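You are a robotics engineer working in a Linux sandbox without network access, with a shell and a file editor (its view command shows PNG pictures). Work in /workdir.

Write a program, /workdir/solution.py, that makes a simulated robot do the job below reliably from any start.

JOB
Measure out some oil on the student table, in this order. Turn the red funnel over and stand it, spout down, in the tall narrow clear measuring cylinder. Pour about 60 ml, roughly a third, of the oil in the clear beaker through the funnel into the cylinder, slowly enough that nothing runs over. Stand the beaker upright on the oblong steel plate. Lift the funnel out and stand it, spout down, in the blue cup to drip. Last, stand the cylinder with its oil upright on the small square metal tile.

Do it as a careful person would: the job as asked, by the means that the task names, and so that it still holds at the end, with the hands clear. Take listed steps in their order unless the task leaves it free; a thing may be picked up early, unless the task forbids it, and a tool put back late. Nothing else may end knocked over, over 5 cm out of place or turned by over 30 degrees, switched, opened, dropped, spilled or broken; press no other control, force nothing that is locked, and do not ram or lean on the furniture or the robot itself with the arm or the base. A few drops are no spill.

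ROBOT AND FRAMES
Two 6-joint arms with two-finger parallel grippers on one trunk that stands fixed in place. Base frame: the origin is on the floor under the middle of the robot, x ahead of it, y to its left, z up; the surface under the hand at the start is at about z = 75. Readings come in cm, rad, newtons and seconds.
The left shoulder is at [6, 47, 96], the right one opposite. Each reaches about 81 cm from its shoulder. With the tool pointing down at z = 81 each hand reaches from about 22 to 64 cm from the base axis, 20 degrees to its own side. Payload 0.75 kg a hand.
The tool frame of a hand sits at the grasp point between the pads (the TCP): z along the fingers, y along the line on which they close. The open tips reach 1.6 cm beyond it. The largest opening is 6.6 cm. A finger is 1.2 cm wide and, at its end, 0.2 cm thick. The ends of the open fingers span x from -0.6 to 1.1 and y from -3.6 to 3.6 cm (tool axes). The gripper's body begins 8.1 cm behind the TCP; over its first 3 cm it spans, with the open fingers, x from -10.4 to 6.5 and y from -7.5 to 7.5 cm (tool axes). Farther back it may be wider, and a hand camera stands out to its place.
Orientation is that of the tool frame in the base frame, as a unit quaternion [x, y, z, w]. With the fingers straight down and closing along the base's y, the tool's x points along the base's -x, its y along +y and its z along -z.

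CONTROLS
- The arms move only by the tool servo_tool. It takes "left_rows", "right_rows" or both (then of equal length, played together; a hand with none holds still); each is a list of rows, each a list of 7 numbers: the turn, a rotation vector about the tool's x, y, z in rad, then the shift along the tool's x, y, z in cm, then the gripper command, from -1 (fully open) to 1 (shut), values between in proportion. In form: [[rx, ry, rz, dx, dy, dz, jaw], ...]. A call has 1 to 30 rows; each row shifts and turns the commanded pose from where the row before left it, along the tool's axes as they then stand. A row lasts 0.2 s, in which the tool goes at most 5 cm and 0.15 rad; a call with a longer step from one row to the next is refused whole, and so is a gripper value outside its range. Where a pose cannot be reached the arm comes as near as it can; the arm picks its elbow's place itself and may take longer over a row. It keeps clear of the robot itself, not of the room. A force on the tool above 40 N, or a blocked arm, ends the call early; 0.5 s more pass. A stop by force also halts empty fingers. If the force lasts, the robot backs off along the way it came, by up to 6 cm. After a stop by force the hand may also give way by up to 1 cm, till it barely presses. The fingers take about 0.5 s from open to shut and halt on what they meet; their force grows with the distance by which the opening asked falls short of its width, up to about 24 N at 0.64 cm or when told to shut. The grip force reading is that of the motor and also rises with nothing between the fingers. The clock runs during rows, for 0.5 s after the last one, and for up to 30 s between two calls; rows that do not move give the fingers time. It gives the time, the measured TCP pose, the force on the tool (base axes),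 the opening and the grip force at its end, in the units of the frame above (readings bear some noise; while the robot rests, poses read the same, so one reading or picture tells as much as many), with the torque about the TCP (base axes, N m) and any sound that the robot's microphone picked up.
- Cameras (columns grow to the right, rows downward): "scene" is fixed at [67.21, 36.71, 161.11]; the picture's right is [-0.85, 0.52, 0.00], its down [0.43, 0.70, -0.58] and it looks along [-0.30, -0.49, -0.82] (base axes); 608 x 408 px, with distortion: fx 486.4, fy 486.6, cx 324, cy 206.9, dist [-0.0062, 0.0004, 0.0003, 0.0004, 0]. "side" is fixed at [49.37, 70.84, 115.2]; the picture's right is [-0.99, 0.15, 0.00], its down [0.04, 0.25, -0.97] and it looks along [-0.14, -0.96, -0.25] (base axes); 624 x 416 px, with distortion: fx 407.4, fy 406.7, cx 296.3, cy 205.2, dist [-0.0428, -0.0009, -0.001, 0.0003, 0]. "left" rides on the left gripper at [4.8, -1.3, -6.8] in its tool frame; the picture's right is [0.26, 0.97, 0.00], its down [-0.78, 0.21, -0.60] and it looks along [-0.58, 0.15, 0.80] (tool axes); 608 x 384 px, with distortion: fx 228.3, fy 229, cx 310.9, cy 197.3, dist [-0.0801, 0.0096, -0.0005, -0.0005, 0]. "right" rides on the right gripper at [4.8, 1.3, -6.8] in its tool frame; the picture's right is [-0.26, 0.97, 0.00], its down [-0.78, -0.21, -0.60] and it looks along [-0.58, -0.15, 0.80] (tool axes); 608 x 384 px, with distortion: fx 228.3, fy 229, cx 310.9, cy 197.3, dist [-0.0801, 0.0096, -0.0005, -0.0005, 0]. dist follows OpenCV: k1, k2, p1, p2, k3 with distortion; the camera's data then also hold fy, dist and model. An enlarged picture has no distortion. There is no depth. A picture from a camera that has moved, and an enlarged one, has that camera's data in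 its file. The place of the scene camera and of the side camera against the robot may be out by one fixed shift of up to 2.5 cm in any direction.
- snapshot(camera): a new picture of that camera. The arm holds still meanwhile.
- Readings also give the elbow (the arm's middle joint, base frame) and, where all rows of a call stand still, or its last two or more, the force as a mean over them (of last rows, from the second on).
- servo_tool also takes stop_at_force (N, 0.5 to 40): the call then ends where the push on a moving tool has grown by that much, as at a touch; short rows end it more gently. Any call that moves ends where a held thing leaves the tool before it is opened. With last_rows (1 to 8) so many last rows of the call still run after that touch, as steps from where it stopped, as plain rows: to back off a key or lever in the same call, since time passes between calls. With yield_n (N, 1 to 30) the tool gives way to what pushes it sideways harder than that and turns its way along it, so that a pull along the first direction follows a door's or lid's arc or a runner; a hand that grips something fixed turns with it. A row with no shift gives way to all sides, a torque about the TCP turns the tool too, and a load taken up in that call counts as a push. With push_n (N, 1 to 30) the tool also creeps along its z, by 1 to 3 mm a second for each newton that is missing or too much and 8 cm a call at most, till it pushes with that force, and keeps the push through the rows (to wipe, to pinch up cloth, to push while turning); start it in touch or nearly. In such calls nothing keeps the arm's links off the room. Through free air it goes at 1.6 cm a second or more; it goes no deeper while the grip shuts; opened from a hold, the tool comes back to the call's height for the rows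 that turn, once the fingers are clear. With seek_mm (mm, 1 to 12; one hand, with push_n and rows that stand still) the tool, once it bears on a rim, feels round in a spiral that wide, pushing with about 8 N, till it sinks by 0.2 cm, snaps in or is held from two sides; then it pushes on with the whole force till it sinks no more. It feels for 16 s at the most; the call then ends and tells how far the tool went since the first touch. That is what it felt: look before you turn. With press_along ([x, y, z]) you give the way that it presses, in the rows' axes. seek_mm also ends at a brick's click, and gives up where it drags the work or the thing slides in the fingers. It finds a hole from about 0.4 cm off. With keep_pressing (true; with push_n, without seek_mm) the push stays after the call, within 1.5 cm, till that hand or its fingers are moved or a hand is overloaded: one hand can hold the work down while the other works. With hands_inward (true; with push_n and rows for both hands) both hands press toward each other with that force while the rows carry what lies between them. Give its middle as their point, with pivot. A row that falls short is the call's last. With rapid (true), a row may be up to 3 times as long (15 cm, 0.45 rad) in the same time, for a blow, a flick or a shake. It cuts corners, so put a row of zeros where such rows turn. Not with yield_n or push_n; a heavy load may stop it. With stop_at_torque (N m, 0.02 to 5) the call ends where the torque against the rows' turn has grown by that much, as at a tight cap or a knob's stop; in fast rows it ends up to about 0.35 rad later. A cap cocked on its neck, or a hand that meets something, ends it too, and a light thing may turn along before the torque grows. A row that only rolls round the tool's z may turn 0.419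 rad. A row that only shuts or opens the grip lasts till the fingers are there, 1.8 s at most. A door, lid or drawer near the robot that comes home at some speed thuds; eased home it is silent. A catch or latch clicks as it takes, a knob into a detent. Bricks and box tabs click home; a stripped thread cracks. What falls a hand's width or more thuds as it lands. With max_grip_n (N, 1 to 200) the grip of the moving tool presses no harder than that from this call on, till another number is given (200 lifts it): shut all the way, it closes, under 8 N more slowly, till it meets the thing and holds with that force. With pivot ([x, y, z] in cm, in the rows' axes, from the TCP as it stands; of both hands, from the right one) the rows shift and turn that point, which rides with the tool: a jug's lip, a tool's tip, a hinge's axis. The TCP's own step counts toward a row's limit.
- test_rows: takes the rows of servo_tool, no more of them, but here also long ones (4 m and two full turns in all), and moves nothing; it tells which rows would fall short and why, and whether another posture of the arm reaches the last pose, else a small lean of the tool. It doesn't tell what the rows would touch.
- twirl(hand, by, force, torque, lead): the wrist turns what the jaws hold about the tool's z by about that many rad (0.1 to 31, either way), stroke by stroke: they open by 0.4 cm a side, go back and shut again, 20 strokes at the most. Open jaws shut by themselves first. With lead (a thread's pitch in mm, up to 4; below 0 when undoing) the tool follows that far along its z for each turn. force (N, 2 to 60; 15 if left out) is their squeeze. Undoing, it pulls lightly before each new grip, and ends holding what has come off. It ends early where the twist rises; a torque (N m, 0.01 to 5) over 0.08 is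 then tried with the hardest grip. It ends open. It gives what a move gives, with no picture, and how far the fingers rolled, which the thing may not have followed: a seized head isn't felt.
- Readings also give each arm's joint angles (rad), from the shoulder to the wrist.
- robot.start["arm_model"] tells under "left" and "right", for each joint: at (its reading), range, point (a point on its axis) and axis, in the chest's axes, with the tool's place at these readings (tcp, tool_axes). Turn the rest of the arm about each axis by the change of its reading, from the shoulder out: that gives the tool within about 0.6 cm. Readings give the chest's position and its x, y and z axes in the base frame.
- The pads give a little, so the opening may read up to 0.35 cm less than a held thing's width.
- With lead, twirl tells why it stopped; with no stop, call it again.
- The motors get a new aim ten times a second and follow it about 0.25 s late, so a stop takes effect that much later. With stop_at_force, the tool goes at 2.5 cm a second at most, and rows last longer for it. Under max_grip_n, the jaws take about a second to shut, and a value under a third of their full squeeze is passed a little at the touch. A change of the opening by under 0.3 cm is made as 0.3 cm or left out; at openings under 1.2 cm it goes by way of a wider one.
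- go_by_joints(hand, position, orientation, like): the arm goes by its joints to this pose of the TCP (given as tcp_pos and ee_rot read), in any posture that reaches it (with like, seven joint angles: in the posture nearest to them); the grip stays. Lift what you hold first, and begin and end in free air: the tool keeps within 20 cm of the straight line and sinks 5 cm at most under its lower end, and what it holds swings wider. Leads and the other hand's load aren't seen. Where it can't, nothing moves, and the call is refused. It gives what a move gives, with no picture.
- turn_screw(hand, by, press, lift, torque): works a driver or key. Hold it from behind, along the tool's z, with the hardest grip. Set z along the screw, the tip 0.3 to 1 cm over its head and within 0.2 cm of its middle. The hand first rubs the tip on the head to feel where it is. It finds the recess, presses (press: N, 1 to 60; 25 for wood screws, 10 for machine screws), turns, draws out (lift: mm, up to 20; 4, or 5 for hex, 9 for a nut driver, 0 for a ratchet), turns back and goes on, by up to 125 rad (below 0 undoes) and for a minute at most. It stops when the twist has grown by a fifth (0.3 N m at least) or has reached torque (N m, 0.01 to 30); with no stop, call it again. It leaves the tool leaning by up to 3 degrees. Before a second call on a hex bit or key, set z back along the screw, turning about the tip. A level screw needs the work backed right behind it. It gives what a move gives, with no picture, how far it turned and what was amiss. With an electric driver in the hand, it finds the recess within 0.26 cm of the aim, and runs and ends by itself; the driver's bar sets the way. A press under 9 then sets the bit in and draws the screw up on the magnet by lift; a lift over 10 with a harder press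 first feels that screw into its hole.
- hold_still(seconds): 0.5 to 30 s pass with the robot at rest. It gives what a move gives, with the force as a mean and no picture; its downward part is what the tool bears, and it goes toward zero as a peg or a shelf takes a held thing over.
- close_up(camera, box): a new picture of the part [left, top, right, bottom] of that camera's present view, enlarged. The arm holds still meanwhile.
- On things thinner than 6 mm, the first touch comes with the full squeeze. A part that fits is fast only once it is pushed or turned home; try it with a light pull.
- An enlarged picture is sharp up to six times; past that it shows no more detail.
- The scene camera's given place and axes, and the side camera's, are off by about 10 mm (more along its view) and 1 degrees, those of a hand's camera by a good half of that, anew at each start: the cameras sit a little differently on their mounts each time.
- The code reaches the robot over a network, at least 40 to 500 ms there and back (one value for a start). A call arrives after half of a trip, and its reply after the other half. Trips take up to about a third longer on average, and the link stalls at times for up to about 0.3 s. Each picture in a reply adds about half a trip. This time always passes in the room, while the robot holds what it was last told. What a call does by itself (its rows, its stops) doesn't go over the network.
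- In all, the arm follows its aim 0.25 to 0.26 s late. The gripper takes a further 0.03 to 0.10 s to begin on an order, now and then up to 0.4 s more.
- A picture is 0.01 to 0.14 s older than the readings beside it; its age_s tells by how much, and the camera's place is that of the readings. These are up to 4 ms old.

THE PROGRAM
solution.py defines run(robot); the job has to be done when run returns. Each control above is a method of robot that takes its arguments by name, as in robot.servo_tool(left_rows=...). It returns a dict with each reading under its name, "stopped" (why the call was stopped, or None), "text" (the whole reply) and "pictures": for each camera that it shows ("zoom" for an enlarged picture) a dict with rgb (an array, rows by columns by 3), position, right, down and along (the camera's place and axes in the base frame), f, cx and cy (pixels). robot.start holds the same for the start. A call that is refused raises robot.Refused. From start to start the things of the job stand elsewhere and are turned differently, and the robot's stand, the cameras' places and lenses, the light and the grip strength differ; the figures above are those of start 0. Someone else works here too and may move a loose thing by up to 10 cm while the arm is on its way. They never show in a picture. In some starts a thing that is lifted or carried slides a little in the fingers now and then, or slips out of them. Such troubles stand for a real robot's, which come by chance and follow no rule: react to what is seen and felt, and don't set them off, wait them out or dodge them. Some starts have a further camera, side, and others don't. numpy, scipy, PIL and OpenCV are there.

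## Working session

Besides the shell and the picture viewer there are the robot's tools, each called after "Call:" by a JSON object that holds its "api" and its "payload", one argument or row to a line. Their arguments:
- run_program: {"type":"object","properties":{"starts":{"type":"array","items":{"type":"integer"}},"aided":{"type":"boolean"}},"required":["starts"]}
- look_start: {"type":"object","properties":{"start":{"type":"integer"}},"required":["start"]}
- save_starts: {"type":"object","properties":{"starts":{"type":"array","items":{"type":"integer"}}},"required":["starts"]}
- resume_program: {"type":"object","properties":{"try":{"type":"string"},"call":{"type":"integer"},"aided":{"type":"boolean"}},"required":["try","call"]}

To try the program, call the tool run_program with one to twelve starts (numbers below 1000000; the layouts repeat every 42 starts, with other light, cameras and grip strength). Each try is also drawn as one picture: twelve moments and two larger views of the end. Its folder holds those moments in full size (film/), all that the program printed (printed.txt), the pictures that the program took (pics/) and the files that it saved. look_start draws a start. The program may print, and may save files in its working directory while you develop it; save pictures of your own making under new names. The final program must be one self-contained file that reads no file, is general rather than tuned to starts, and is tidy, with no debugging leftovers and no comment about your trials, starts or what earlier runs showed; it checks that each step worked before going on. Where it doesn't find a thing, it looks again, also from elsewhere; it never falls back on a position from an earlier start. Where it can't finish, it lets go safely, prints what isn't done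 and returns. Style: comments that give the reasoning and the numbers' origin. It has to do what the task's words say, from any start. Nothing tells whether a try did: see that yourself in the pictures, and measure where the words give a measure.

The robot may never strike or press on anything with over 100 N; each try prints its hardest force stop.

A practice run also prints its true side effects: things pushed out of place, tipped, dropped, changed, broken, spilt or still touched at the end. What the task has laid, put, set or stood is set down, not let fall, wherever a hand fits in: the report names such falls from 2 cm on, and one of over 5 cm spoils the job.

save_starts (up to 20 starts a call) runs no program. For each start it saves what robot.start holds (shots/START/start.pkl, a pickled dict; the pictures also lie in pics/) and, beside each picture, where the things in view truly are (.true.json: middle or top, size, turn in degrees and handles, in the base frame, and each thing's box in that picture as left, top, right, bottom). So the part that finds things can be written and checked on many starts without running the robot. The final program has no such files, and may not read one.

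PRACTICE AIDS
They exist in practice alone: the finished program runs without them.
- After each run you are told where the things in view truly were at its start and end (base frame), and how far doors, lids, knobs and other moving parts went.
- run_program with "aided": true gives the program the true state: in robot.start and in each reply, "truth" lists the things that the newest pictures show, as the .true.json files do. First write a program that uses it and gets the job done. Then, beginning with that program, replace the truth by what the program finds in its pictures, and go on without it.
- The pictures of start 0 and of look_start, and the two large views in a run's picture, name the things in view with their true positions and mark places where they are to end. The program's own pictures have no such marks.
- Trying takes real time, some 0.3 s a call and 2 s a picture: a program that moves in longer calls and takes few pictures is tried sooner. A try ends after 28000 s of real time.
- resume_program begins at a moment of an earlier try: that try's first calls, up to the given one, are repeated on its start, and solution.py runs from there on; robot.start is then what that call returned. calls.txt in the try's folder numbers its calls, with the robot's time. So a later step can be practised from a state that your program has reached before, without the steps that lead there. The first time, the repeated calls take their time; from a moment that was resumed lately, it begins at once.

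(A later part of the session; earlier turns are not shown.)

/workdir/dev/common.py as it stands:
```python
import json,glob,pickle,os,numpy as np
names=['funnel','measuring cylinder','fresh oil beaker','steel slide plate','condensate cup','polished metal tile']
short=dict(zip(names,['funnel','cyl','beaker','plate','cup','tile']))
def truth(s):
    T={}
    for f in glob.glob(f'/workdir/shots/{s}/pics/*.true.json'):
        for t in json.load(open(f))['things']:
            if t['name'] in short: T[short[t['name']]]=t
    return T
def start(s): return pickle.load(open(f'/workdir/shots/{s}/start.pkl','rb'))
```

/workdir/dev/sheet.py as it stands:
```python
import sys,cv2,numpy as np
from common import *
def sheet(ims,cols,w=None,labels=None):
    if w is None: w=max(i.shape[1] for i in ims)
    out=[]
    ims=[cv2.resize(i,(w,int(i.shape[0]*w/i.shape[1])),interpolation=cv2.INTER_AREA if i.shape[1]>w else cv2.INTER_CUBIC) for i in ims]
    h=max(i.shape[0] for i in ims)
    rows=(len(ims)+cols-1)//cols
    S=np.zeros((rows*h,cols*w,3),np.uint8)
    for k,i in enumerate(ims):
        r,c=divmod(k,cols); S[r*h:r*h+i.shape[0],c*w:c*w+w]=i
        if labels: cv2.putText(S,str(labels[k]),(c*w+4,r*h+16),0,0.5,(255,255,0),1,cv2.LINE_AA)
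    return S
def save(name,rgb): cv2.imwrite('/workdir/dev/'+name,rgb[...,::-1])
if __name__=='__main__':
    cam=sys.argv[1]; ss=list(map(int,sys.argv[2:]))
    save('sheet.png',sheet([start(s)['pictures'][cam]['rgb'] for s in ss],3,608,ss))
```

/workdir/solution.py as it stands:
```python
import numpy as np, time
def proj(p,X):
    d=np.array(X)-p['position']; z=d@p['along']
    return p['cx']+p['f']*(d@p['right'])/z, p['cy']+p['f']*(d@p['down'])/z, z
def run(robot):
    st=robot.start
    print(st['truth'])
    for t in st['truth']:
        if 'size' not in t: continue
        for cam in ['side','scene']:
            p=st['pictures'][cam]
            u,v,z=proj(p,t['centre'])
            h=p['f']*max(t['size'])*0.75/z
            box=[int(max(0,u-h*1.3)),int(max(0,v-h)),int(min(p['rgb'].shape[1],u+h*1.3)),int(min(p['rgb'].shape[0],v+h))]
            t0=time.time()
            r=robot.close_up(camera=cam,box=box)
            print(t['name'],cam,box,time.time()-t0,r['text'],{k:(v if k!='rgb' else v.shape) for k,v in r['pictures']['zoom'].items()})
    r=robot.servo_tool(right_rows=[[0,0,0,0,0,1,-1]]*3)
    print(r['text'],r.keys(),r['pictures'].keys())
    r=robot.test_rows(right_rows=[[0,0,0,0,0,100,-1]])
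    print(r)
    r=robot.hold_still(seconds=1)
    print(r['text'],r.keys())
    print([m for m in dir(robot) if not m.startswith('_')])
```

View /workdir/dev/s1.png

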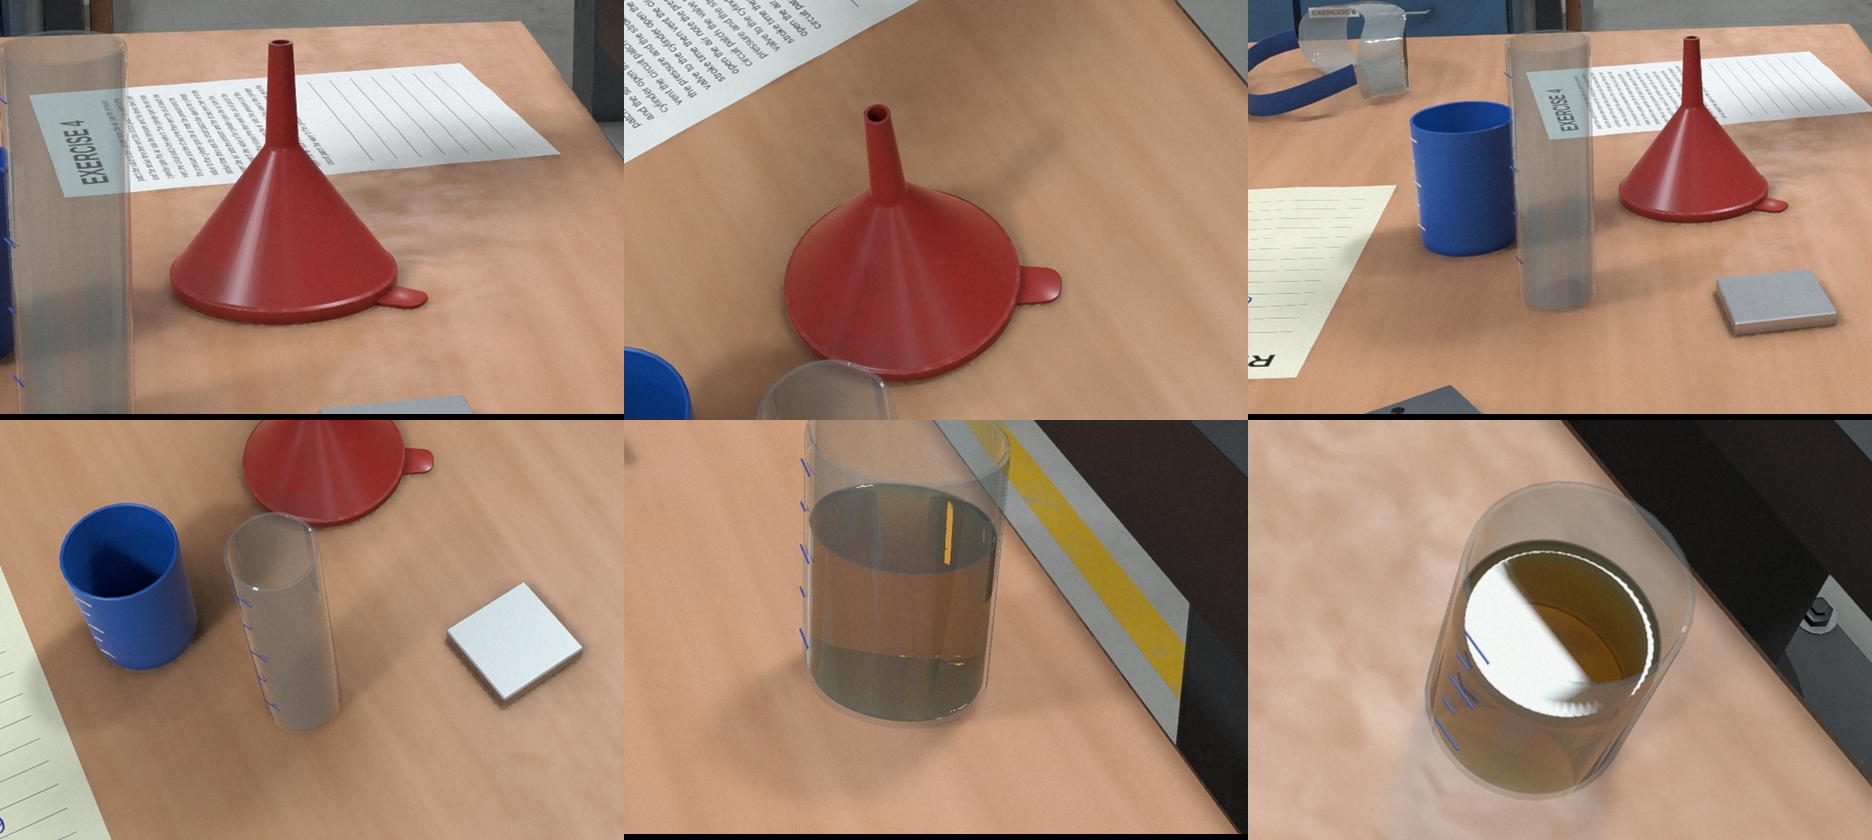

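View /workdir/dev/s2.png

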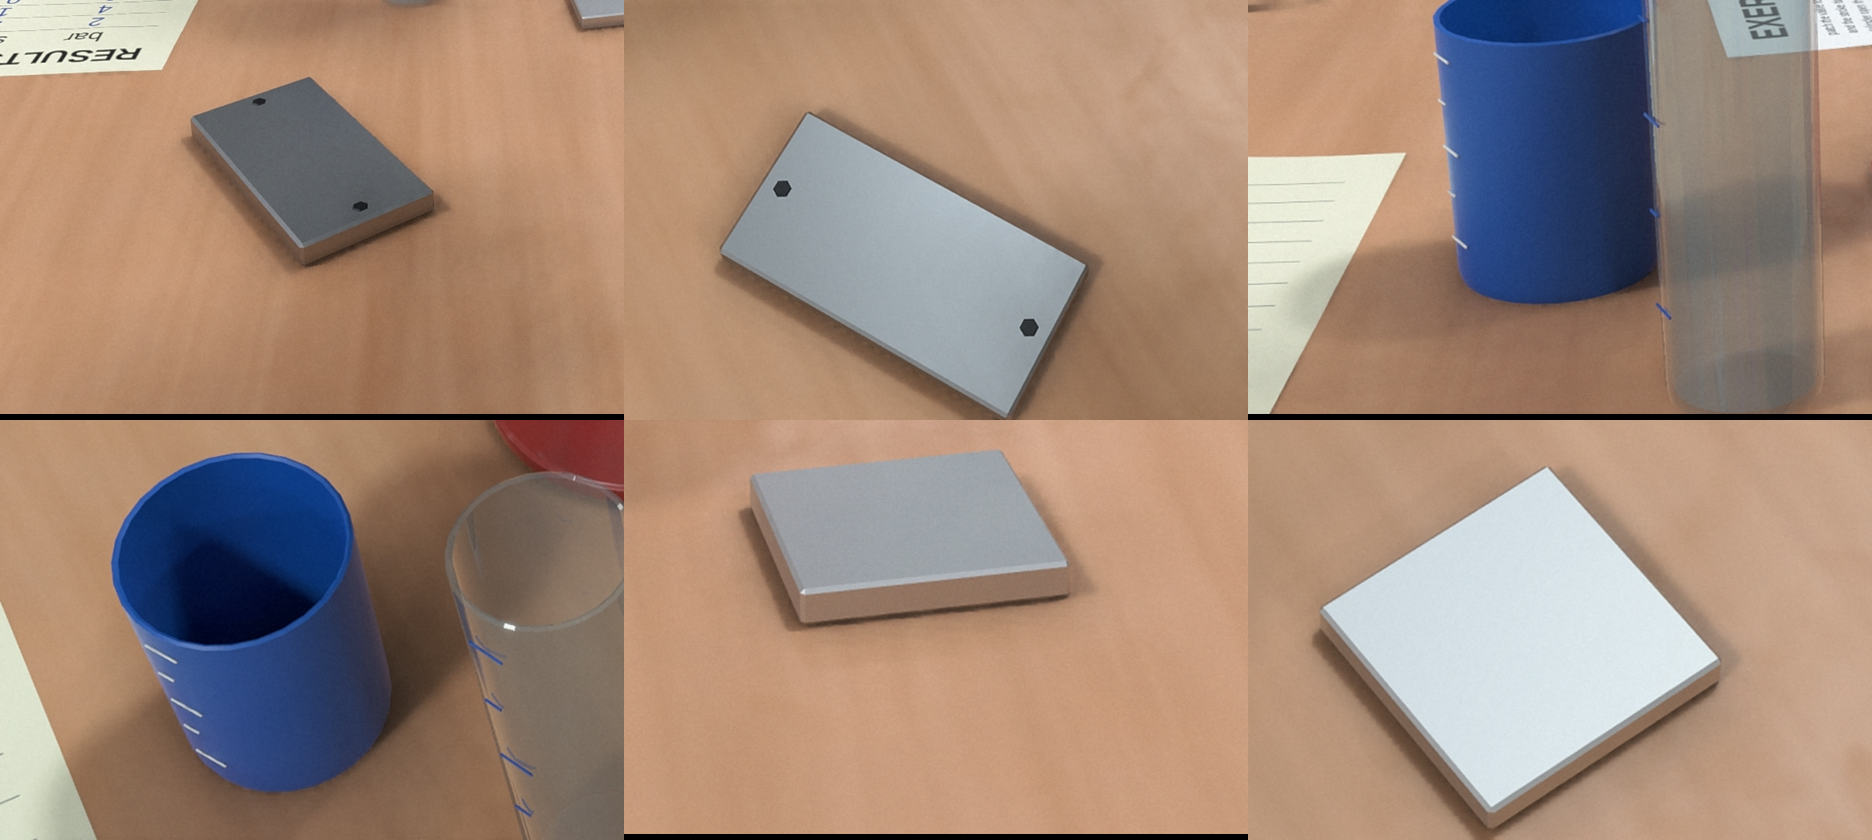

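```bash
cd /workdir; cat > dev/kin.py <<'E'
import numpy as np
from scipy.spatial.transform import Rotation as Rot
def rotv(v): return Rot.from_rotvec(v).as_matrix()
def logr(R): return Rot.from_matrix(R).as_rotvec()
def pose(R,p):
    T=np.eye(4); T[:3,:3]=R; T[:3,3]=p; return T
def read_pose(r,h): return pose(Rot.from_quat(r[h+'_ee_rot']).as_matrix(),r[h+'_tcp_pos'])
def Rz(a): return rotv([0,0,a])
def Ry(a): return rotv([0,a,0])
def Rx(a): return rotv([a,0,0])
L1,L2,L3,OFF=30.594,30.0,19.97,np.arctan2(6,30)
SH={'left':np.array([6,47,96.]),'right':np.array([6,-47,96.])}
SG={'left':-1,'right':1}
def q6(r,h):
    q=np.array(r[h+'_joint angles'])[[0,1,3,4,5,6]]; return q
def fk(h,q):
    s=SG[h]
    R=Rz(s*q[0]); e=SH[h]+R@Ry(q[1]+OFF)@[0,0,L1]
    R=R@Ry(q[1]+q[2]); w=e+R@[0,0,L2]
    R=R@Rz(s*q[3])@Ry(q[4])@Rz(s*q[5])
    return pose(R,w+R@[0,0,L3]),e,w
if __name__=='__main__':
    from common import *
    for s in [0,11,17]:
        st=start(s)
        for h in SH:
            T,e,w=fk(h,np.array(st['arm_model'][h]['at'])[[0,1,3,4,5,6]]); M=read_pose(st,h)
            print(T[:3,3]-M[:3,3],logr(T[:3,:3].T@M[:3,:3]),e-st[h+'_elbow'])
E
cd dev; python3 kin.py; cd ..; cat dev/kin.py | sed '/__main__/,$d' > solution.py; cat >> solution.py <<'E'
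np.set_printoptions(precision=3,suppress=True,linewidth=200)
def proj(p,X):
    d=np.array(X)-p['position']; z=d@p['along']
    return p['cx']+p['f']*(d@p['right'])/z, p['cy']+p['f']*(d@p['down'])/z, z
def run(robot):
    st=robot.start
    h='right'
    C=read_pose(st,h)
    def go(rows,tag='',**k):
        nonlocal C
        r=robot.servo_tool(right_rows=[list(map(float,x)) for x in rows],**k)
        for x in rows: C=C@pose(rotv(x[:3]),x[3:6])
        M=read_pose(r,h)
        print(tag,r['time'],'M',M[:3,3],'M-C',M[:3,3]-C[:3,3],np.degrees(logr(M[:3,:3]@C[:3,:3].T)),'q',q6(r,h),'F',r[h+'_wrist_force'],r[h+'_gripper_width'],r[h+'_gripper_force'],r['stopped'],list(r['pictures']))
        return r
    def zoom(cam,X,half):
        p=st['pictures'][cam]; u,v,z=proj(p,X); s=p['f']*half/z
        robot.close_up(camera=cam,box=[int(max(0,u-s*1.4)),int(max(0,v-s)),int(min(p['rgb'].shape[1],u+s*1.4)),int(min(p['rgb'].shape[0],v+s))])
    Z=[0,0,0,0,0,0,-1]
    for i in range(3): go([Z]*2,'zero')
    go([[0,0,0,0,0,1,-1]]*3,'down3')
    for i in range(3): go([Z]*2,'zero')
    for i in range(6): go([[0,0,0,0,0,-0.2,-1]],'up.2')
    for i in range(6): go([[0,0,0,0,0.2,0,-1]],'y+.2')
    for i in range(6): go([[0,0,0,0,-0.2,0,-1]],'y-.2')
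    for i in range(5): go([[0.01,0,0,0,0,0,-1]],'rx')
    for i in range(5): go([[0,0,0.01,0,0,0,-1]],'rz')
    go([[0,0.1,0,-2,0,0,-1]]*5,'mix')
    go([Z]*2,'zero')
    r=go([[0,-0.1,0,0,0,1,-1]]*5,'mix')
    zoom('side',np.array(r['right_tcp_pos'])+[0,0,8],16)
    zoom('side',np.array(r['left_tcp_pos'])+[0,0,8],14)
    zoom('scene',np.array(r['left_tcp_pos'])+[0,0,5],12)
    robot.snapshot(camera='right')
    for j in [-0.5,0,0.5,0.8,1]:
        go([[0,0,0,0,0,0,j]]*3,'jaw%s'%j)
        robot.snapshot(camera='right')
    robot.close_up(camera='right',box=[220,100,400,220])
    r=robot.go_by_joints(hand='left',position=[40,25,100],orientation=list(Rot.from_matrix(Rz(0)@Ry(np.pi/2)).as_quat()))
    print(r['text'])
    zoom('side',np.array(r['left_tcp_pos'])+[-6,0,0],14)
    zoom('scene',np.array(r['left_tcp_pos'])+[-6,0,0],14)
    robot.snapshot(camera='left')
    robot.snapshot(camera='side')
E
```

```text
[ 0.0145516  -0.03220929 -0.01458805] [ 3.47437532e-06 -7.18699089e-05  3.05731990e-04] [-0.01325834 -0.08321262 -0.02309311]
[0.02503586 0.01143258 0.00895446] [-8.73039804e-04 -4.13572393e-06  8.46359796e-04] [0.05649267 0.002757   0.00033349]
[ 0.03747352  0.00569031 -0.00622197] [-0.000194   -0.00012674 -0.00012672] [ 0.07906332  0.00797837 -0.04759986]
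[0.03096836 0.04260896 0.01065582] [-1.21239019e-03  8.76942632e-05  9.60982961e-04] [-0.0076564   0.00669112 -0.01158418]
[ 0.00197681 -0.01645621  0.01552237] [ 0.00082177 -0.00168088 -0.00122425] [-0.00014382 -0.03456822 -0.04677972]
[0.03220624 0.00912819 0.02876262] [ 0.00068166 -0.00054475 -0.0002729 ] [0.0049177  0.01071486 0.0036321 ]
```

Call:
{"api": "run_program", "payload": {
  "starts": [0],
  "aided": true
}}

```text
start 0: the program ran to its end; ended at 53 s after 58 calls; force stops 1, the hardest at 40 N; side effects: none; picture: runs/005_start0/film.png
truly, at the start (base frame, cm): funnel middle [41.0, -24.0, 81.2], turned 149.0 degrees; measuring cylinder middle [51.8, -8.1, 83.5], turned 113.0 degrees; fresh oil beaker middle [28.2, 14.8, 79.5], turned 88.0 degrees; steel slide plate middle [56.7, 12.1, 75.6], turned 121.0 degrees; condensate cup middle [58.2, -18.3, 79.5], turned 118.0 degrees; polished metal tile middle [38.2, -4.7, 75.4], turned 96.0 degrees
truly, at the end (base frame, cm): funnel middle [41.0, -24.0, 81.2], turned 149.0 degrees; measuring cylinder middle [51.8, -8.1, 83.5], turned 113.0 degrees; valve stand middle [769.3, -218.5, 115.4], turned -90.0 degrees; fresh oil beaker middle [28.2, 14.8, 79.5], turned 88.0 degrees; steel slide plate middle [56.7, 12.1, 75.6], turned 121.0 degrees; condensate cup middle [58.2, -18.3, 79.5], turned 118.0 degrees; polished metal tile middle [38.2, -4.7, 75.4], turned 96.0 degrees; exercise sheet middle [40.0, -51.0, 75.0], its own corners [[23.8, -42.7, 75.0], [26.8, -63.5, 75.0], [56.2, -59.3, 75.0], [53.2, -38.5, 75.0]], 100% lying open; calculator middle [75.0, 37.3, 76.0], turned -100.0 degrees
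.146  0.568] q [ 0.881  0.089  1.299 -0.033  1.801  0.902] F [-3.8, -5.1, -4.3] 6.6 0.1 None []
rz 33.3 M [ 30.13 -18.72 110.89] M-C [-0.019 -0.126  0.01 ] [ 0.121 -0.015  0.563] q [ 0.881  0.089  1.299 -0.033  1.801  0.913] F [-3.8, -5.9, -5.1] 6.6 0.0 None []
mix 35.3 M [ 37.86 -18.75 109.75] M-C [-1.969  0.423  0.864] [ 0.773 -8.291 -0.214] q [0.634 0.501 0.766 0.239 2.164 0.803] F [-7.7, -5.3, -7.1] 6.6 0.1 stopped in row 5 (right hand): the force on the tool passed its limit at 40 N (the readings are from after the stop); the commanded pose is now the measured one []
zero 36.4 M [ 37.86 -18.74 109.76] M-C [-1.969  0.433  0.874] [ 0.773 -8.291 -0.214] q [0.634 0.501 0.766 0.239 2.164 0.803] F [-7.8, -4.7, -7.6] 6.6 0.1 None []
mix 38.1 M [ 37.2  -18.77 104.17] M-C [-1.14   0.607  0.   ] [-0.058 -7.148 -0.153] q [ 0.794  0.178  1.408 -0.126  1.513  0.852] F [15.1, 14.3, 6.8] 6.6 0.1 None []
jaw-0.5 40.8 M [ 37.19 -18.82 104.11] M-C [-1.15   0.557 -0.06 ] [-0.063 -7.374 -0.032] q [ 0.796  0.175  1.415 -0.129  1.506  0.853] F [14.5, 15.0, 6.4] 5.0 0.0 None []
jaw0 42.6 M [ 37.17 -18.82 104.09] M-C [-1.17   0.557 -0.08 ] [ 0.049 -7.491 -0.029] q [ 0.796  0.173  1.419 -0.129  1.504  0.853] F [13.6, 14.2, 6.1] 3.3 0.1 None []
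jaw0.5 44.5 M [ 37.15 -18.84 104.1 ] M-C [-1.19   0.537 -0.07 ] [ 0.049 -7.491 -0.029] q [ 0.796  0.173  1.419 -0.129  1.504  0.853] F [7.1, 5.5, -2.0] 1.7 0.0 None []
jaw0.8 46.3 M [ 37.14 -18.84 104.13] M-C [-1.2    0.537 -0.04 ] [ 0.049 -7.491 -0.029] q [ 0.796  0.171  1.419 -0.129  1.504  0.853] F [5.9, 5.8, -1.9] 0.6 0.0 None []
jaw1 48.1 M [ 37.11 -18.85 104.19] M-C [-1.23   0.527  0.02 ] [ 0.049 -7.491 -0.029] q [ 0.796  0.171  1.419 -0.129  1.506  0.853] F [7.3, 6.8, -2.1] 0.0 18.7 None []
time: 51.9
left_tcp_pos: [40.05, 24.93, 98.98]
left_ee_rot: [0.007, 0.713, 0.012, 0.701]
left_wrist_force: [4.8, -9.7, -9.7]
left_moment: [0.03, -0.31, 0.26]
left_gripper_width: 6.6
left_gripper_force: 0.1
left_joint angles: [1.005, 0.152, 0.0, 2.431, -2.049, 1.271, 2.623]
left_elbow: [11.6, 38.21, 124.81]
right_tcp_pos: [37.09, -18.86, 104.23]
right_ee_rot: [0.026, 0.997, -0.027, 0.063]
right_wrist_force: [6.5, 5.9, -1.8]
right_moment: [0.22, -0.18, 0.06]
right_gripper_width: 0.0
right_gripper_force: 18.8
right_joint angles: [0.798, 0.169, 0.0, 1.419, -0.129, 1.506, 0.853]
right_elbow: [13.6, -39.19, 124.6]
chest position: [0.0, -0.01, 95.99]
chest axes: [[1.0, 0.0, 0.0], [0.0, 1.0, 0.0], [0.0, 0.0, 1.0]]
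stops so far: 1, the hardest at 40 N
```

```bash
cd /workdir; head -34 runs/005_start0/printed.txt | cut -c1-220; ls runs/005_start0/pics | grep png; cd dev; python3 -c "
from sheet import *
import glob
fs=sorted(glob.glob('/workdir/runs/005_start0/pics/*.png'))[4:]
ims=[cv2.imread(f)[...,::-1] for f in fs]; L=[f.split('/')[-1] for f in fs]
I=[0,1,2,10,11,12]
save('s1.png',sheet([ims[i] for i in I],3,624,[L[i] for i in I]))
I=[3,4,5,7,8,9]
save('s2.png',sheet([ims[i] for i in I],3,608,[L[i] for i in I]))
"
```

```text
zero 1.1 M [ 30.17 -18.58 112.69] M-C [0.01 0.   0.01] [0. 0. 0.] q [ 0.866  0.082  1.244 -0.002  1.826  0.864] F [-0.8, -1.4, -1.9] 6.6 0.0 None []
zero 2.2 M [ 30.17 -18.58 112.69] M-C [0.01 0.   0.01] [0. 0. 0.] q [ 0.866  0.082  1.244 -0.002  1.826  0.864] F [-1.4, -2.1, -0.5] 6.6 0.0 None []
zero 3.3 M [ 30.17 -18.58 112.69] M-C [0.01 0.   0.01] [0. 0. 0.] q [ 0.866  0.082  1.244 -0.002  1.826  0.864] F [-1.6, -1.0, -0.3] 6.6 0.2 None []
down3 4.6 M [ 30.38 -18.4  109.16] M-C [ 0.238  0.204 -0.52 ] [-0.803  0.687 -0.   ] q [0.866 0.082 1.365 0.    1.724 0.864] F [12.4, 14.1, 9.7] 6.6 0.1 None []
zero 5.7 M [ 30.36 -18.44 109.05] M-C [ 0.218  0.164 -0.63 ] [-0.917  0.801 -0.   ] q [0.866 0.082 1.368 0.    1.723 0.864] F [12.5, 15.6, 9.1] 6.6 0.1 None []
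zero 6.8 M [ 30.35 -18.45 109.04] M-C [ 0.208  0.154 -0.64 ] [-0.917  0.801 -0.   ] q [0.866 0.082 1.37  0.    1.723 0.864] F [11.7, 13.9, 7.8] 6.6 0.1 None []
zero 7.9 M [ 30.34 -18.47 109.04] M-C [ 0.198  0.134 -0.64 ] [-0.917  0.801 -0.   ] q [0.866 0.08  1.37  0.    1.723 0.864] F [9.6, 13.4, 6.8] 6.6 0.0 None []
up.2 8.8 M [ 30.33 -18.47 109.05] M-C [ 0.187  0.132 -0.83 ] [-0.917  0.801 -0.   ] q [0.866 0.08  1.37  0.    1.723 0.864] F [1.8, 1.2, -4.9] 6.6 0.2 None []
up.2 9.7 M [ 30.25 -18.5  109.16] M-C [ 0.106  0.101 -0.92 ] [-1.032  0.801 -0.   ] q [0.866 0.08  1.367 0.    1.73  0.864] F [-1.8, -2.4, -10.5] 6.6 0.0 None []
up.2 10.6 M [ 30.26 -18.5  109.36] M-C [ 0.114  0.099 -0.92 ] [-1.032  0.801 -0.   ] q [0.866 0.08  1.361 0.    1.733 0.864] F [-2.5, -2.5, -11.3] 6.6 0.0 None []
up.2 11.5 M [ 30.24 -18.54 109.58] M-C [ 0.093  0.058 -0.9  ] [-0.917  0.801 -0.   ] q [0.866 0.079 1.354 0.    1.74  0.864] F [-2.5, -4.1, -10.1] 6.6 0.0 None []
up.2 12.4 M [ 30.22 -18.53 109.86] M-C [ 0.072  0.066 -0.82 ] [-0.917  0.801 -0.   ] q [0.866 0.079 1.344 0.    1.749 0.864] F [-3.2, -4.1, -10.1] 6.6 0.0 None []
up.2 13.3 M [ 30.26 -18.55 110.24] M-C [ 0.111  0.044 -0.64 ] [-0.688  0.572 -0.   ] q [0.866 0.079 1.332 0.    1.758 0.864] F [-4.7, -5.4, -12.4] 6.6 0.1 None []
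y+.2 14.3 M [ 30.23 -18.46 110.46] M-C [ 0.081 -0.066 -0.418] [-0.573  0.458  0.114] q [0.867 0.079 1.325 0.    1.761 0.864] F [-6.3, -7.3, -11.1] 6.6 0.0 None []
y+.2 15.2 M [ 30.21 -18.35 110.66] M-C [ 0.062 -0.156 -0.217] [-0.344  0.229  0.115] q [0.869 0.079 1.318 0.    1.761 0.866] F [-7.4, -10.4, -12.0] 6.6 0.1 None []
y+.2 16.1 M [ 30.19 -18.19 110.88] M-C [ 0.042 -0.196  0.005] [0.    0.    0.115] q [0.873 0.079 1.311 0.    1.763 0.869] F [-9.2, -12.7, -12.1] 6.6 0.1 None []
y+.2 17.0 M [ 30.13 -18.08 110.97] M-C [-0.018 -0.286  0.096] [ 0.115 -0.114  0.   ] q [0.876 0.079 1.307 0.    1.763 0.873] F [-11.0, -13.5, -11.0] 6.6 0.0 None []
y+.2 17.9 M [ 30.12 -17.9  111.02] M-C [-0.027 -0.306  0.148] [ 0.115 -0.229  0.001] q [0.88  0.084 1.3   0.    1.763 0.876] F [-10.4, -14.0, -12.3] 6.6 0.0 None []
y+.2 18.8 M [ 30.12 -17.71 111.02] M-C [-0.027 -0.316  0.15 ] [ 0.115 -0.114  0.   ] q [0.881 0.089 1.293 0.    1.766 0.88 ] F [-11.1, -14.0, -13.2] 6.6 0.0 None []
y-.2 19.7 M [ 30.08 -17.66 111.04] M-C [-0.067 -0.066  0.168] [ 0.229 -0.229  0.   ] q [0.883 0.089 1.292 0.    1.766 0.881] F [-5.3, -6.1, -5.0] 6.6 0.0 None []
y-.2 20.6 M [ 30.13 -17.7  111.04] M-C [-0.018  0.094  0.166] [ 0.114 -0.115 -0.114] q [0.881 0.089 1.292 0.    1.766 0.881] F [1.6, 3.0, 4.3] 6.6 0.1 None []
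y-.2 21.5 M [ 30.17 -17.81 110.88] M-C [0.022 0.184 0.005] [-0.    -0.    -0.115] q [0.88  0.089 1.297 0.    1.766 0.878] F [6.4, 10.4, 9.2] 6.6 0.0 None []
y-.2 22.4 M [ 30.23 -17.95 110.75] M-C [ 0.082  0.244 -0.127] [-0.23   0.114 -0.114] q [0.876 0.089 1.302 0.    1.766 0.874] F [7.7, 10.3, 9.1] 6.6 0.1 None []
y-.2 23.3 M [ 30.24 -18.11 110.56] M-C [ 0.091  0.284 -0.318] [-0.459  0.343  0.   ] q [0.873 0.089 1.307 0.    1.766 0.871] F [9.6, 13.2, 9.5] 6.6 0.1 None []
y-.2 24.2 M [ 30.32 -18.25 110.46] M-C [ 0.171  0.344 -0.42 ] [-0.688  0.572 -0.   ] q [0.869 0.089 1.312 0.    1.766 0.867] F [11.2, 13.8, 9.1] 6.6 0.0 None []
rx 25.1 M [ 30.38 -18.3  110.47] M-C [ 0.231  0.294 -0.41 ] [-0.23   0.343 -0.119] q [ 0.869  0.089  1.312 -0.003  1.766  0.867] F [10.9, 12.3, 7.9] 6.6 0.0 None []
rx 26.1 M [ 30.33 -18.5  110.46] M-C [ 0.181  0.094 -0.42 ] [-0.23   0.457 -0.124] q [ 0.869  0.087  1.312 -0.009  1.773  0.867] F [2.6, 2.6, -1.8] 6.6 0.1 None []
rx 27.0 M [ 30.21 -18.64 110.49] M-C [ 0.061 -0.046 -0.39 ] [-0.115  0.574 -0.016] q [ 0.871  0.087  1.312 -0.014  1.784  0.867] F [-4.4, -6.7, -10.8] 6.6 0.1 None []
rx 27.9 M [ 30.1  -18.71 110.63] M-C [-0.049 -0.116 -0.25 ] [-0.114  0.463  0.097] q [ 0.876  0.087  1.307 -0.021  1.792  0.867] F [-6.7, -10.2, -11.7] 6.6 0.1 None []
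rx 28.8 M [ 30.16 -18.73 110.77] M-C [ 0.011 -0.136 -0.11 ] [ 0.002 -0.105  0.224] q [ 0.881  0.089  1.304 -0.033  1.798  0.869] F [-8.3, -10.8, -11.8] 6.6 0.2 None []
rz 29.7 M [ 30.12 -18.77 110.85] M-C [-0.029 -0.176 -0.03 ] [ 0.003 -0.089  0.223] q [ 0.881  0.089  1.3   -0.033  1.799  0.88 ] F [-6.9, -8.5, -9.8] 6.6 0.1 None []
rz 30.6 M [ 30.12 -18.76 110.86] M-C [-0.029 -0.166 -0.02 ] [ 0.004 -0.072  0.223] q [ 0.881  0.089  1.3   -0.033  1.799  0.887] F [-6.5, -9.8, -10.1] 6.6 0.0 None []
rz 31.5 M [ 30.12 -18.75 110.88] M-C [-0.029 -0.156 -0.   ] [ 0.004 -0.167  0.34 ] q [ 0.881  0.089  1.299 -0.033  1.801  0.897] F [-7.8, -9.1, -10.5] 6.6 0.0 None []
rz 32.4 M [ 30.12 -18.74 110.9 ] M-C [-0.029 -0.146  0.02 ] [ 0.12  -0.146  0.568] q [ 0.881  0.089  1.299 -0.033  1.801  0.902] F [-3.8, -5.1, -4.3] 6.6 0.1 None []
000_left.png
000_right.png
000_scene.png
000_side.png
045_zoom.png
046_zoom.png
048_zoom.png
049_right.png
051_right.png
053_right.png
056_right.png
058_right.png
060_right.png
061_zoom.png
064_zoom.png
065_zoom.png
066_left.png
067_side.png
```

View /workdir/dev/s1.png

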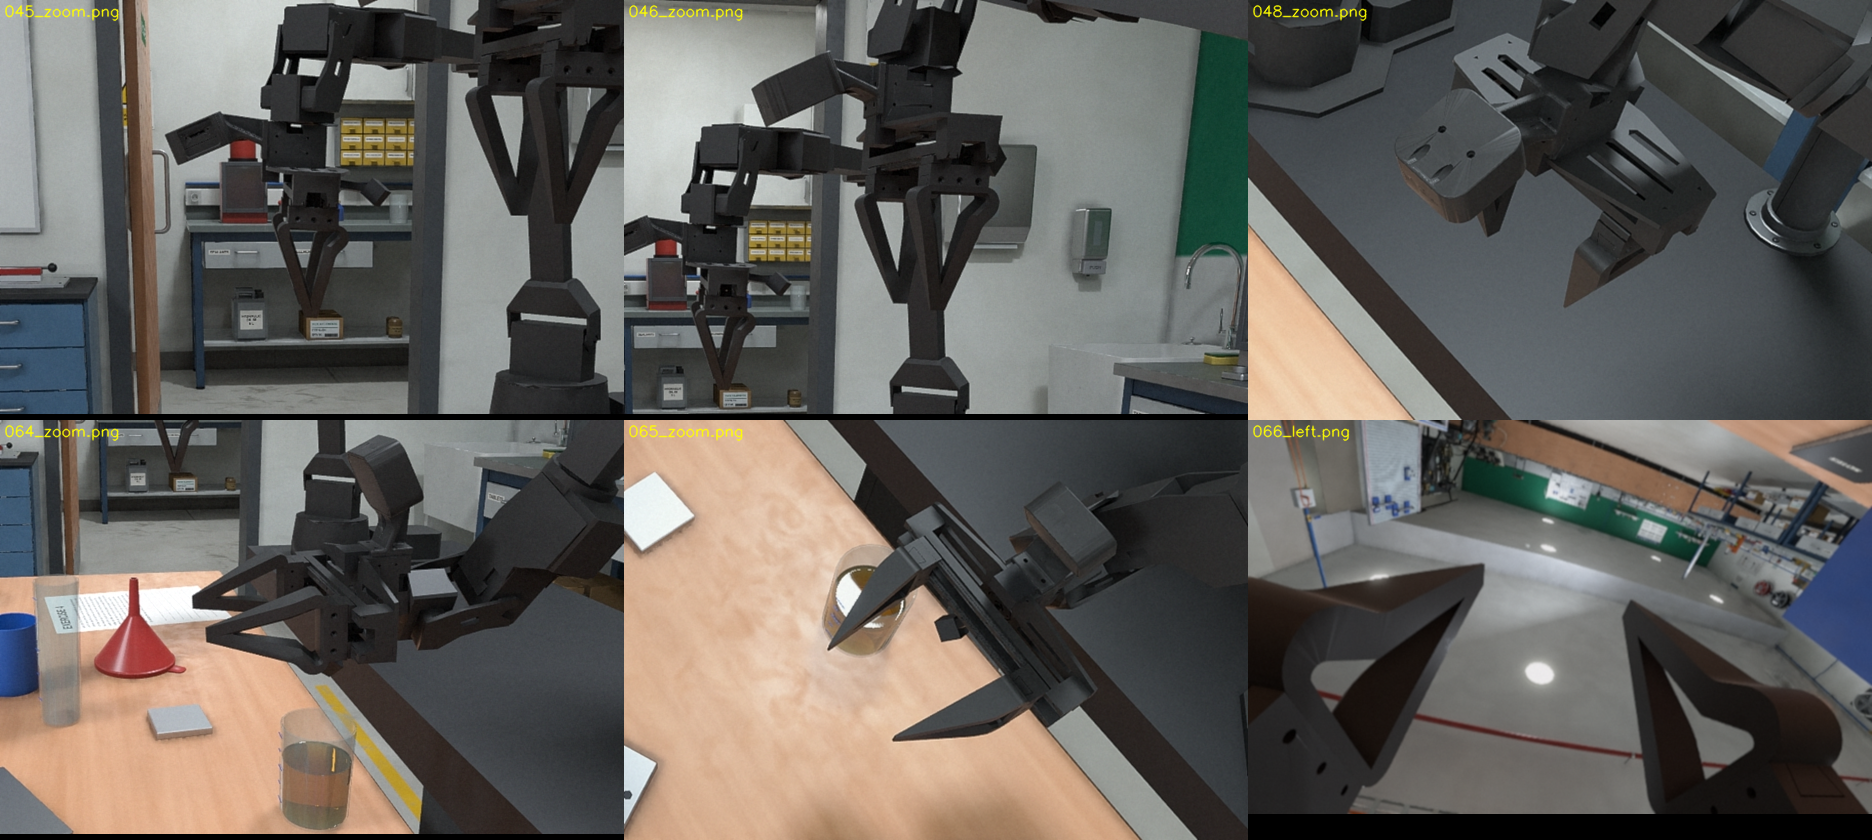

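View /workdir/dev/s2.png

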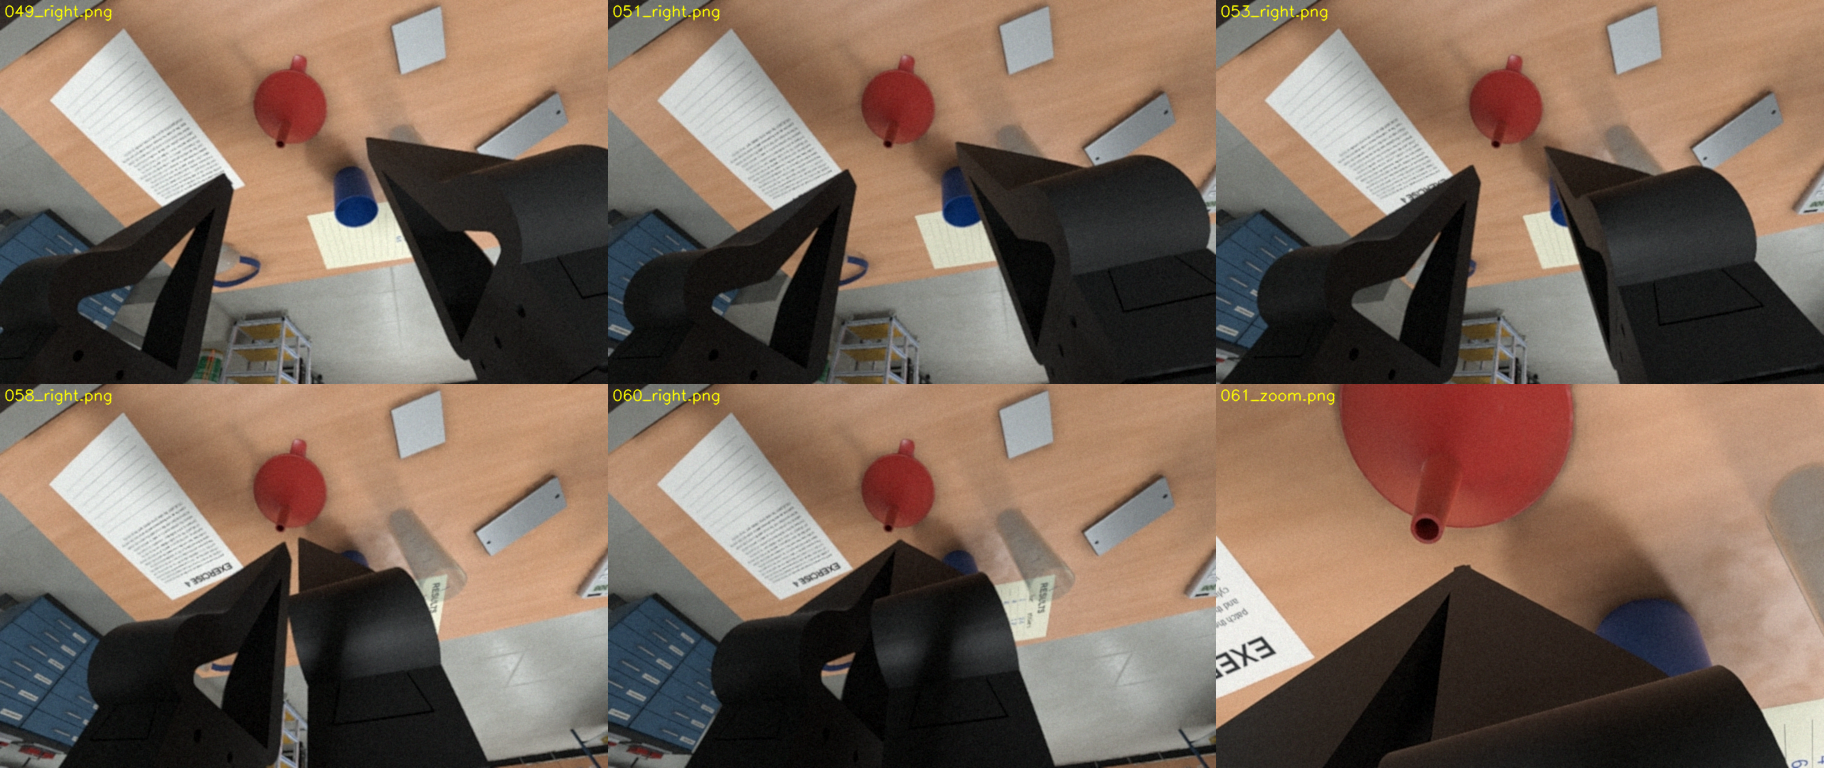

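```bash
cd /workdir/dev; cat > vis0.py <<'E'
import numpy as np, cv2, json
from kin import *
from scipy.optimize import least_squares
np.set_printoptions(precision=3,suppress=True,linewidth=200)
def loadpic(path):
    p=json.load(open(path[:-4]+'.json')); p['rgb']=cv2.imread(path)[...,::-1].copy(); return p
class Cam:
    def __init__(s,p):
        R=np.array([p['right'],p['down'],p['along']],float).T
        u,_,v=np.linalg.svd(R); s.T=pose(u@v,p['position'])
        s.f=np.array([p['f'],p.get('fy',p['f'])]); s.c=np.array([p['cx'],p['cy']])
        s.k=np.array(p['dist'],float) if 'dist' in p else np.zeros(5)
        s.rgb=p['rgb']; s.h,s.w=s.rgb.shape[:2]
    def pix(s,X):
        z=np.maximum(X[...,2],0.3); x=X[...,0]/z; y=X[...,1]/z; r=np.minimum(x*x+y*y,4)
        k1,k2,p1,p2,k3=s.k; g=1+r*(k1+r*(k2+r*k3))
        return np.stack([x*g+2*p1*x*y+p2*(r+2*x*x),y*g+p1*(r+2*y*y)+2*p2*x*y],-1)*s.f+s.c
def inv(T):
    return pose(T[:3,:3].T,-T[:3,:3].T@T[:3,3])
def tr(T,X): return X@T[:3,:3].T+T[:3,3]
def dpose(v): return pose(rotv(v[3:]),v[:3])
def arc(r,z,a0,a1,n):
    a=np.linspace(a0,a1,n+2)[1:-1]
    return np.stack([r*np.cos(a),r*np.sin(a),z+0*a],1),np.stack([-np.sin(a),np.cos(a),0*a],1)
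def flank(r0,z0,r1,z1,c,n):
    d=np.hypot(c[0],c[1]); az=np.arctan2(c[1],c[0]); k=(r1-r0)/(z1-z0)
    q=(r0+k*(c[2]-z0))/d
    ph=np.arccos(np.clip(q,-1,1)); X=[];Tn=[]
    t=np.linspace(0,1,n+2)[1:-1]
    for sg in (1,-1):
        a=az+sg*ph; A=np.array([r0*np.cos(a),r0*np.sin(a),z0]);B=np.array([r1*np.cos(a),r1*np.sin(a),z1])
        X.append(A+t[:,None]*(B-A)); Tn.append(np.tile(sg*(B-A)/np.linalg.norm(B-A),(n,1)))
    return np.vstack(X),np.vstack(Tn),az,ph,abs(q)<1
def cat(L): return np.vstack([l[0] for l in L]),np.vstack([l[1] for l in L])
def vessel(sh,c):
    r0,r1,h=sh
    X,T,az,ph,ok=flank(r0,0,r1,h,c,16)
    return cat([(X,T),arc(r0,0,az-ph,az+ph,16),arc(r1,h,az+ph,az+2*np.pi-ph,16)])
def funnel(sh,c):
    R,hb,rc,hc,rs,rt,H=sh
    X,T,az,ph,ok=flank(rs,hc,rt,H,c,10)
    L=[(X,T),arc(rt,H,az+ph,az+2*np.pi-ph,5)]
    X,T,az,p2,ok=flank(rc,hb,rs,hc,c,14)
    L+=[(X,T),arc(R,0,az-ph,az+ph,20),arc(R,hb,az+1.57,az+max(p2,1.6),4),arc(R,hb,az-max(p2,1.6),az-1.57,4)]
    return cat(L)
def box(sh,c):
    a,b,h=sh; P=np.array([[a,b,h],[-a,b,h],[-a,-b,h],[a,-b,h],[a,b,h]]); t=np.linspace(0.08,0.92,10)[:,None]
    return cat([(P[i]+t*(P[i+1]-P[i]),np.tile((P[i+1]-P[i])/np.linalg.norm(P[i+1]-P[i]),(10,1))) for i in range(4)])
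SHAPE={'funnel':(funnel,[5.75,0.7,5.65,7.5,0.8,0.55,12.5]),'cyl':(vessel,[2.4,2.5,17]),'beaker':(vessel,[3.1,3.25,9]),'cup':(vessel,[3.3,3.5,9]),'plate':(box,[6.95,3.45,1.15]),'tile':(box,[3.15,3.15,0.85])}
def feat(rgb):
    L=np.log(rgb.astype(np.float32)+12); return L
def search(cam,F,u,n,rng,sig=1.0):
    t=np.arange(-rng-3,rng+3.01,0.5); P=(u[:,None]+t[None,:,None]*n[:,None]).astype(np.float32)
    tg=np.stack([-n[:,1],n[:,0]],1).astype(np.float32)
    V=sum(cv2.remap(F,P[...,0]+k*tg[:,0:1],P[...,1]+k*tg[:,1:2],cv2.INTER_LINEAR,borderMode=cv2.BORDER_REPLICATE) for k in (-2,-1,0,1,2))/5
    from scipy.ndimage import gaussian_filter1d
    G=gaussian_filter1d(V,2*sig,axis=1,order=1)*2
    m=G.mean(-1,keepdims=True); S=np.sqrt(((G-m)**2).sum(-1)*3+0.3*m[...,0]**2)
    S=S*np.exp(-0.5*(t/(rng*0.8))**2); S[:,:5]=0;S[:,-5:]=0
    i=S.argmax(1); j=np.arange(len(u)); a,b,c=S[j,i-1],S[j,i],S[j,i+1]
    off=t[i]+0.25*(a-c)/np.minimum(a-2*b+c,-1e-9)
    ok=(u[:,0]>3)&(u[:,1]>3)&(u[:,0]<cam.w-4)&(u[:,1]<cam.h-4)&(b>0.01)
    return off,ok
def contour(name,sh,Tco,cam):
    X,T=SHAPE[name][0](sh,inv(Tco)[:3,3]); u=cam.pix(tr(Tco,X)); v=cam.pix(tr(Tco,X+0.01*T))-u
    v/=np.linalg.norm(v,axis=1,keepdims=True)+1e-12
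    return u,np.stack([v[:,1],-v[:,0]],1)
def objpose(t): return pose(Rz(np.radians(t['yaw'])),[t['centre'][0],t['centre'][1],75])
def draw(im,u,col,k=1):
    for p in u:
        if np.all(np.abs(p)<5000): cv2.circle(im,(int(round((p[0]*k+(k-1)/2)*16)),int(round((p[1]*k+(k-1)/2)*16))),16,col,-1,cv2.LINE_AA,4)
E
cat > shape.py <<'E'
from vis0 import *
from common import *
from sheet import *
T=truth(0)
order=['funnel','cyl','beaker','plate','cup','tile']
pics={}
for i in range(12): pics[i]=(['side','scene'][i%2],Cam(loadpic('/workdir/runs/004_start0/pics/%03d_zoom.png'%(i+1))))
use=[(0,'funnel'),(1,'funnel'),(2,'cyl'),(3,'cyl'),(2,'funnel'),(2,'tile'),(3,'tile'),(3,'cup'),(4,'beaker'),(5,'beaker'),(6,'plate'),(7,'plate'),(8,'cup'),(9,'cup'),(10,'tile'),(11,'tile')]
idx={};x=[];sg=[]
def var(n,v,s):
    idx[n]=slice(len(x),len(x)+len(v)); x.extend(v); sg.extend(s)
for c in ['side','scene']: var(c,[0]*6,[2]*3+[.03]*3)
for n in order:
    var(n,SHAPE[n][1],[0.2]*len(SHAPE[n][1])); var(n+'p',[0,0,0],[1,1,.01] if n=='funnel' else [.04,.04,.006])
x=np.array(x,float);x0=x.copy();sg=np.array(sg)
for n in ['cyl','beaker','cup','funnel']: sg[idx[n].stop-1]=0.02
def con(x,i,n):
    c,cam=pics[i]; d=x[idx[n+'p']]; To=objpose(T[n]); To[:2,3]+=d[:2]; To[:3,:3]=To[:3,:3]@Rz(d[2])
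    return contour(n,x[idx[n]],inv(cam.T@dpose(x[idx[c]]))@To,cam)
F={i:feat(pics[i][1].rgb) for i in pics}
for it,rng in enumerate([45,45,35,25,15,10,6,4,4,3,3]):
    obs=[]
    for i,n in use:
        u,nn=con(x,i,n); off,ok=search(pics[i][1],F[i],u,nn,rng,max(0.8,rng/15)); obs.append((u+off[:,None]*nn,nn,ok))
    def res(x):
        return np.concatenate([(((con(x,i,n)[0]-o[0])*o[1]).sum(1)*o[2])/max(0.7,rng/5) for (i,n),o in zip(use,obs)]+[(x-x0)/(sg if it>3 else np.where(sg==0.2,0.01,sg))])
    x=least_squares(res,x,loss='cauchy',x_scale=sg,max_nfev=6).x
for k in idx: print(k,x[idx[k]])
ims={i:pics[i][1].rgb.copy() for i in pics}
for (i,n),o in zip(use,obs): draw(ims[i],con(x,i,n)[0],(0,255,0))
save('s1.png',sheet([ims[i] for i in [0,2,3,4,5,9,7,10,11]],3,624))
E
time python3 shape.py
```

```text
side [ 1.333  1.943 -1.156 -0.001 -0.006 -0.005]
scene [ 2.007 -0.088  2.82  -0.003 -0.01  -0.008]
funnel [ 5.721  0.627  5.599  7.195  0.803  0.568 12.409]
funnelp [ 0.905 -0.414  0.   ]
cyl [ 2.16   2.607 16.994]
cylp [ 0.011 -0.04   0.   ]
beaker [2.943 3.228 9.187]
beakerp [-0.188 -0.002  0.   ]
plate [6.993 3.483 0.943]
platep [ 0.001  0.123 -0.008]
cup [3.351 3.59  8.865]
cupp [ 0.006 -0.003  0.   ]
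tile [3.193 3.192 0.775]
tilep [-0.009  0.111 -0.007]
real	0m12.173s
user	0m16.684s
sys	0m0.234s
```

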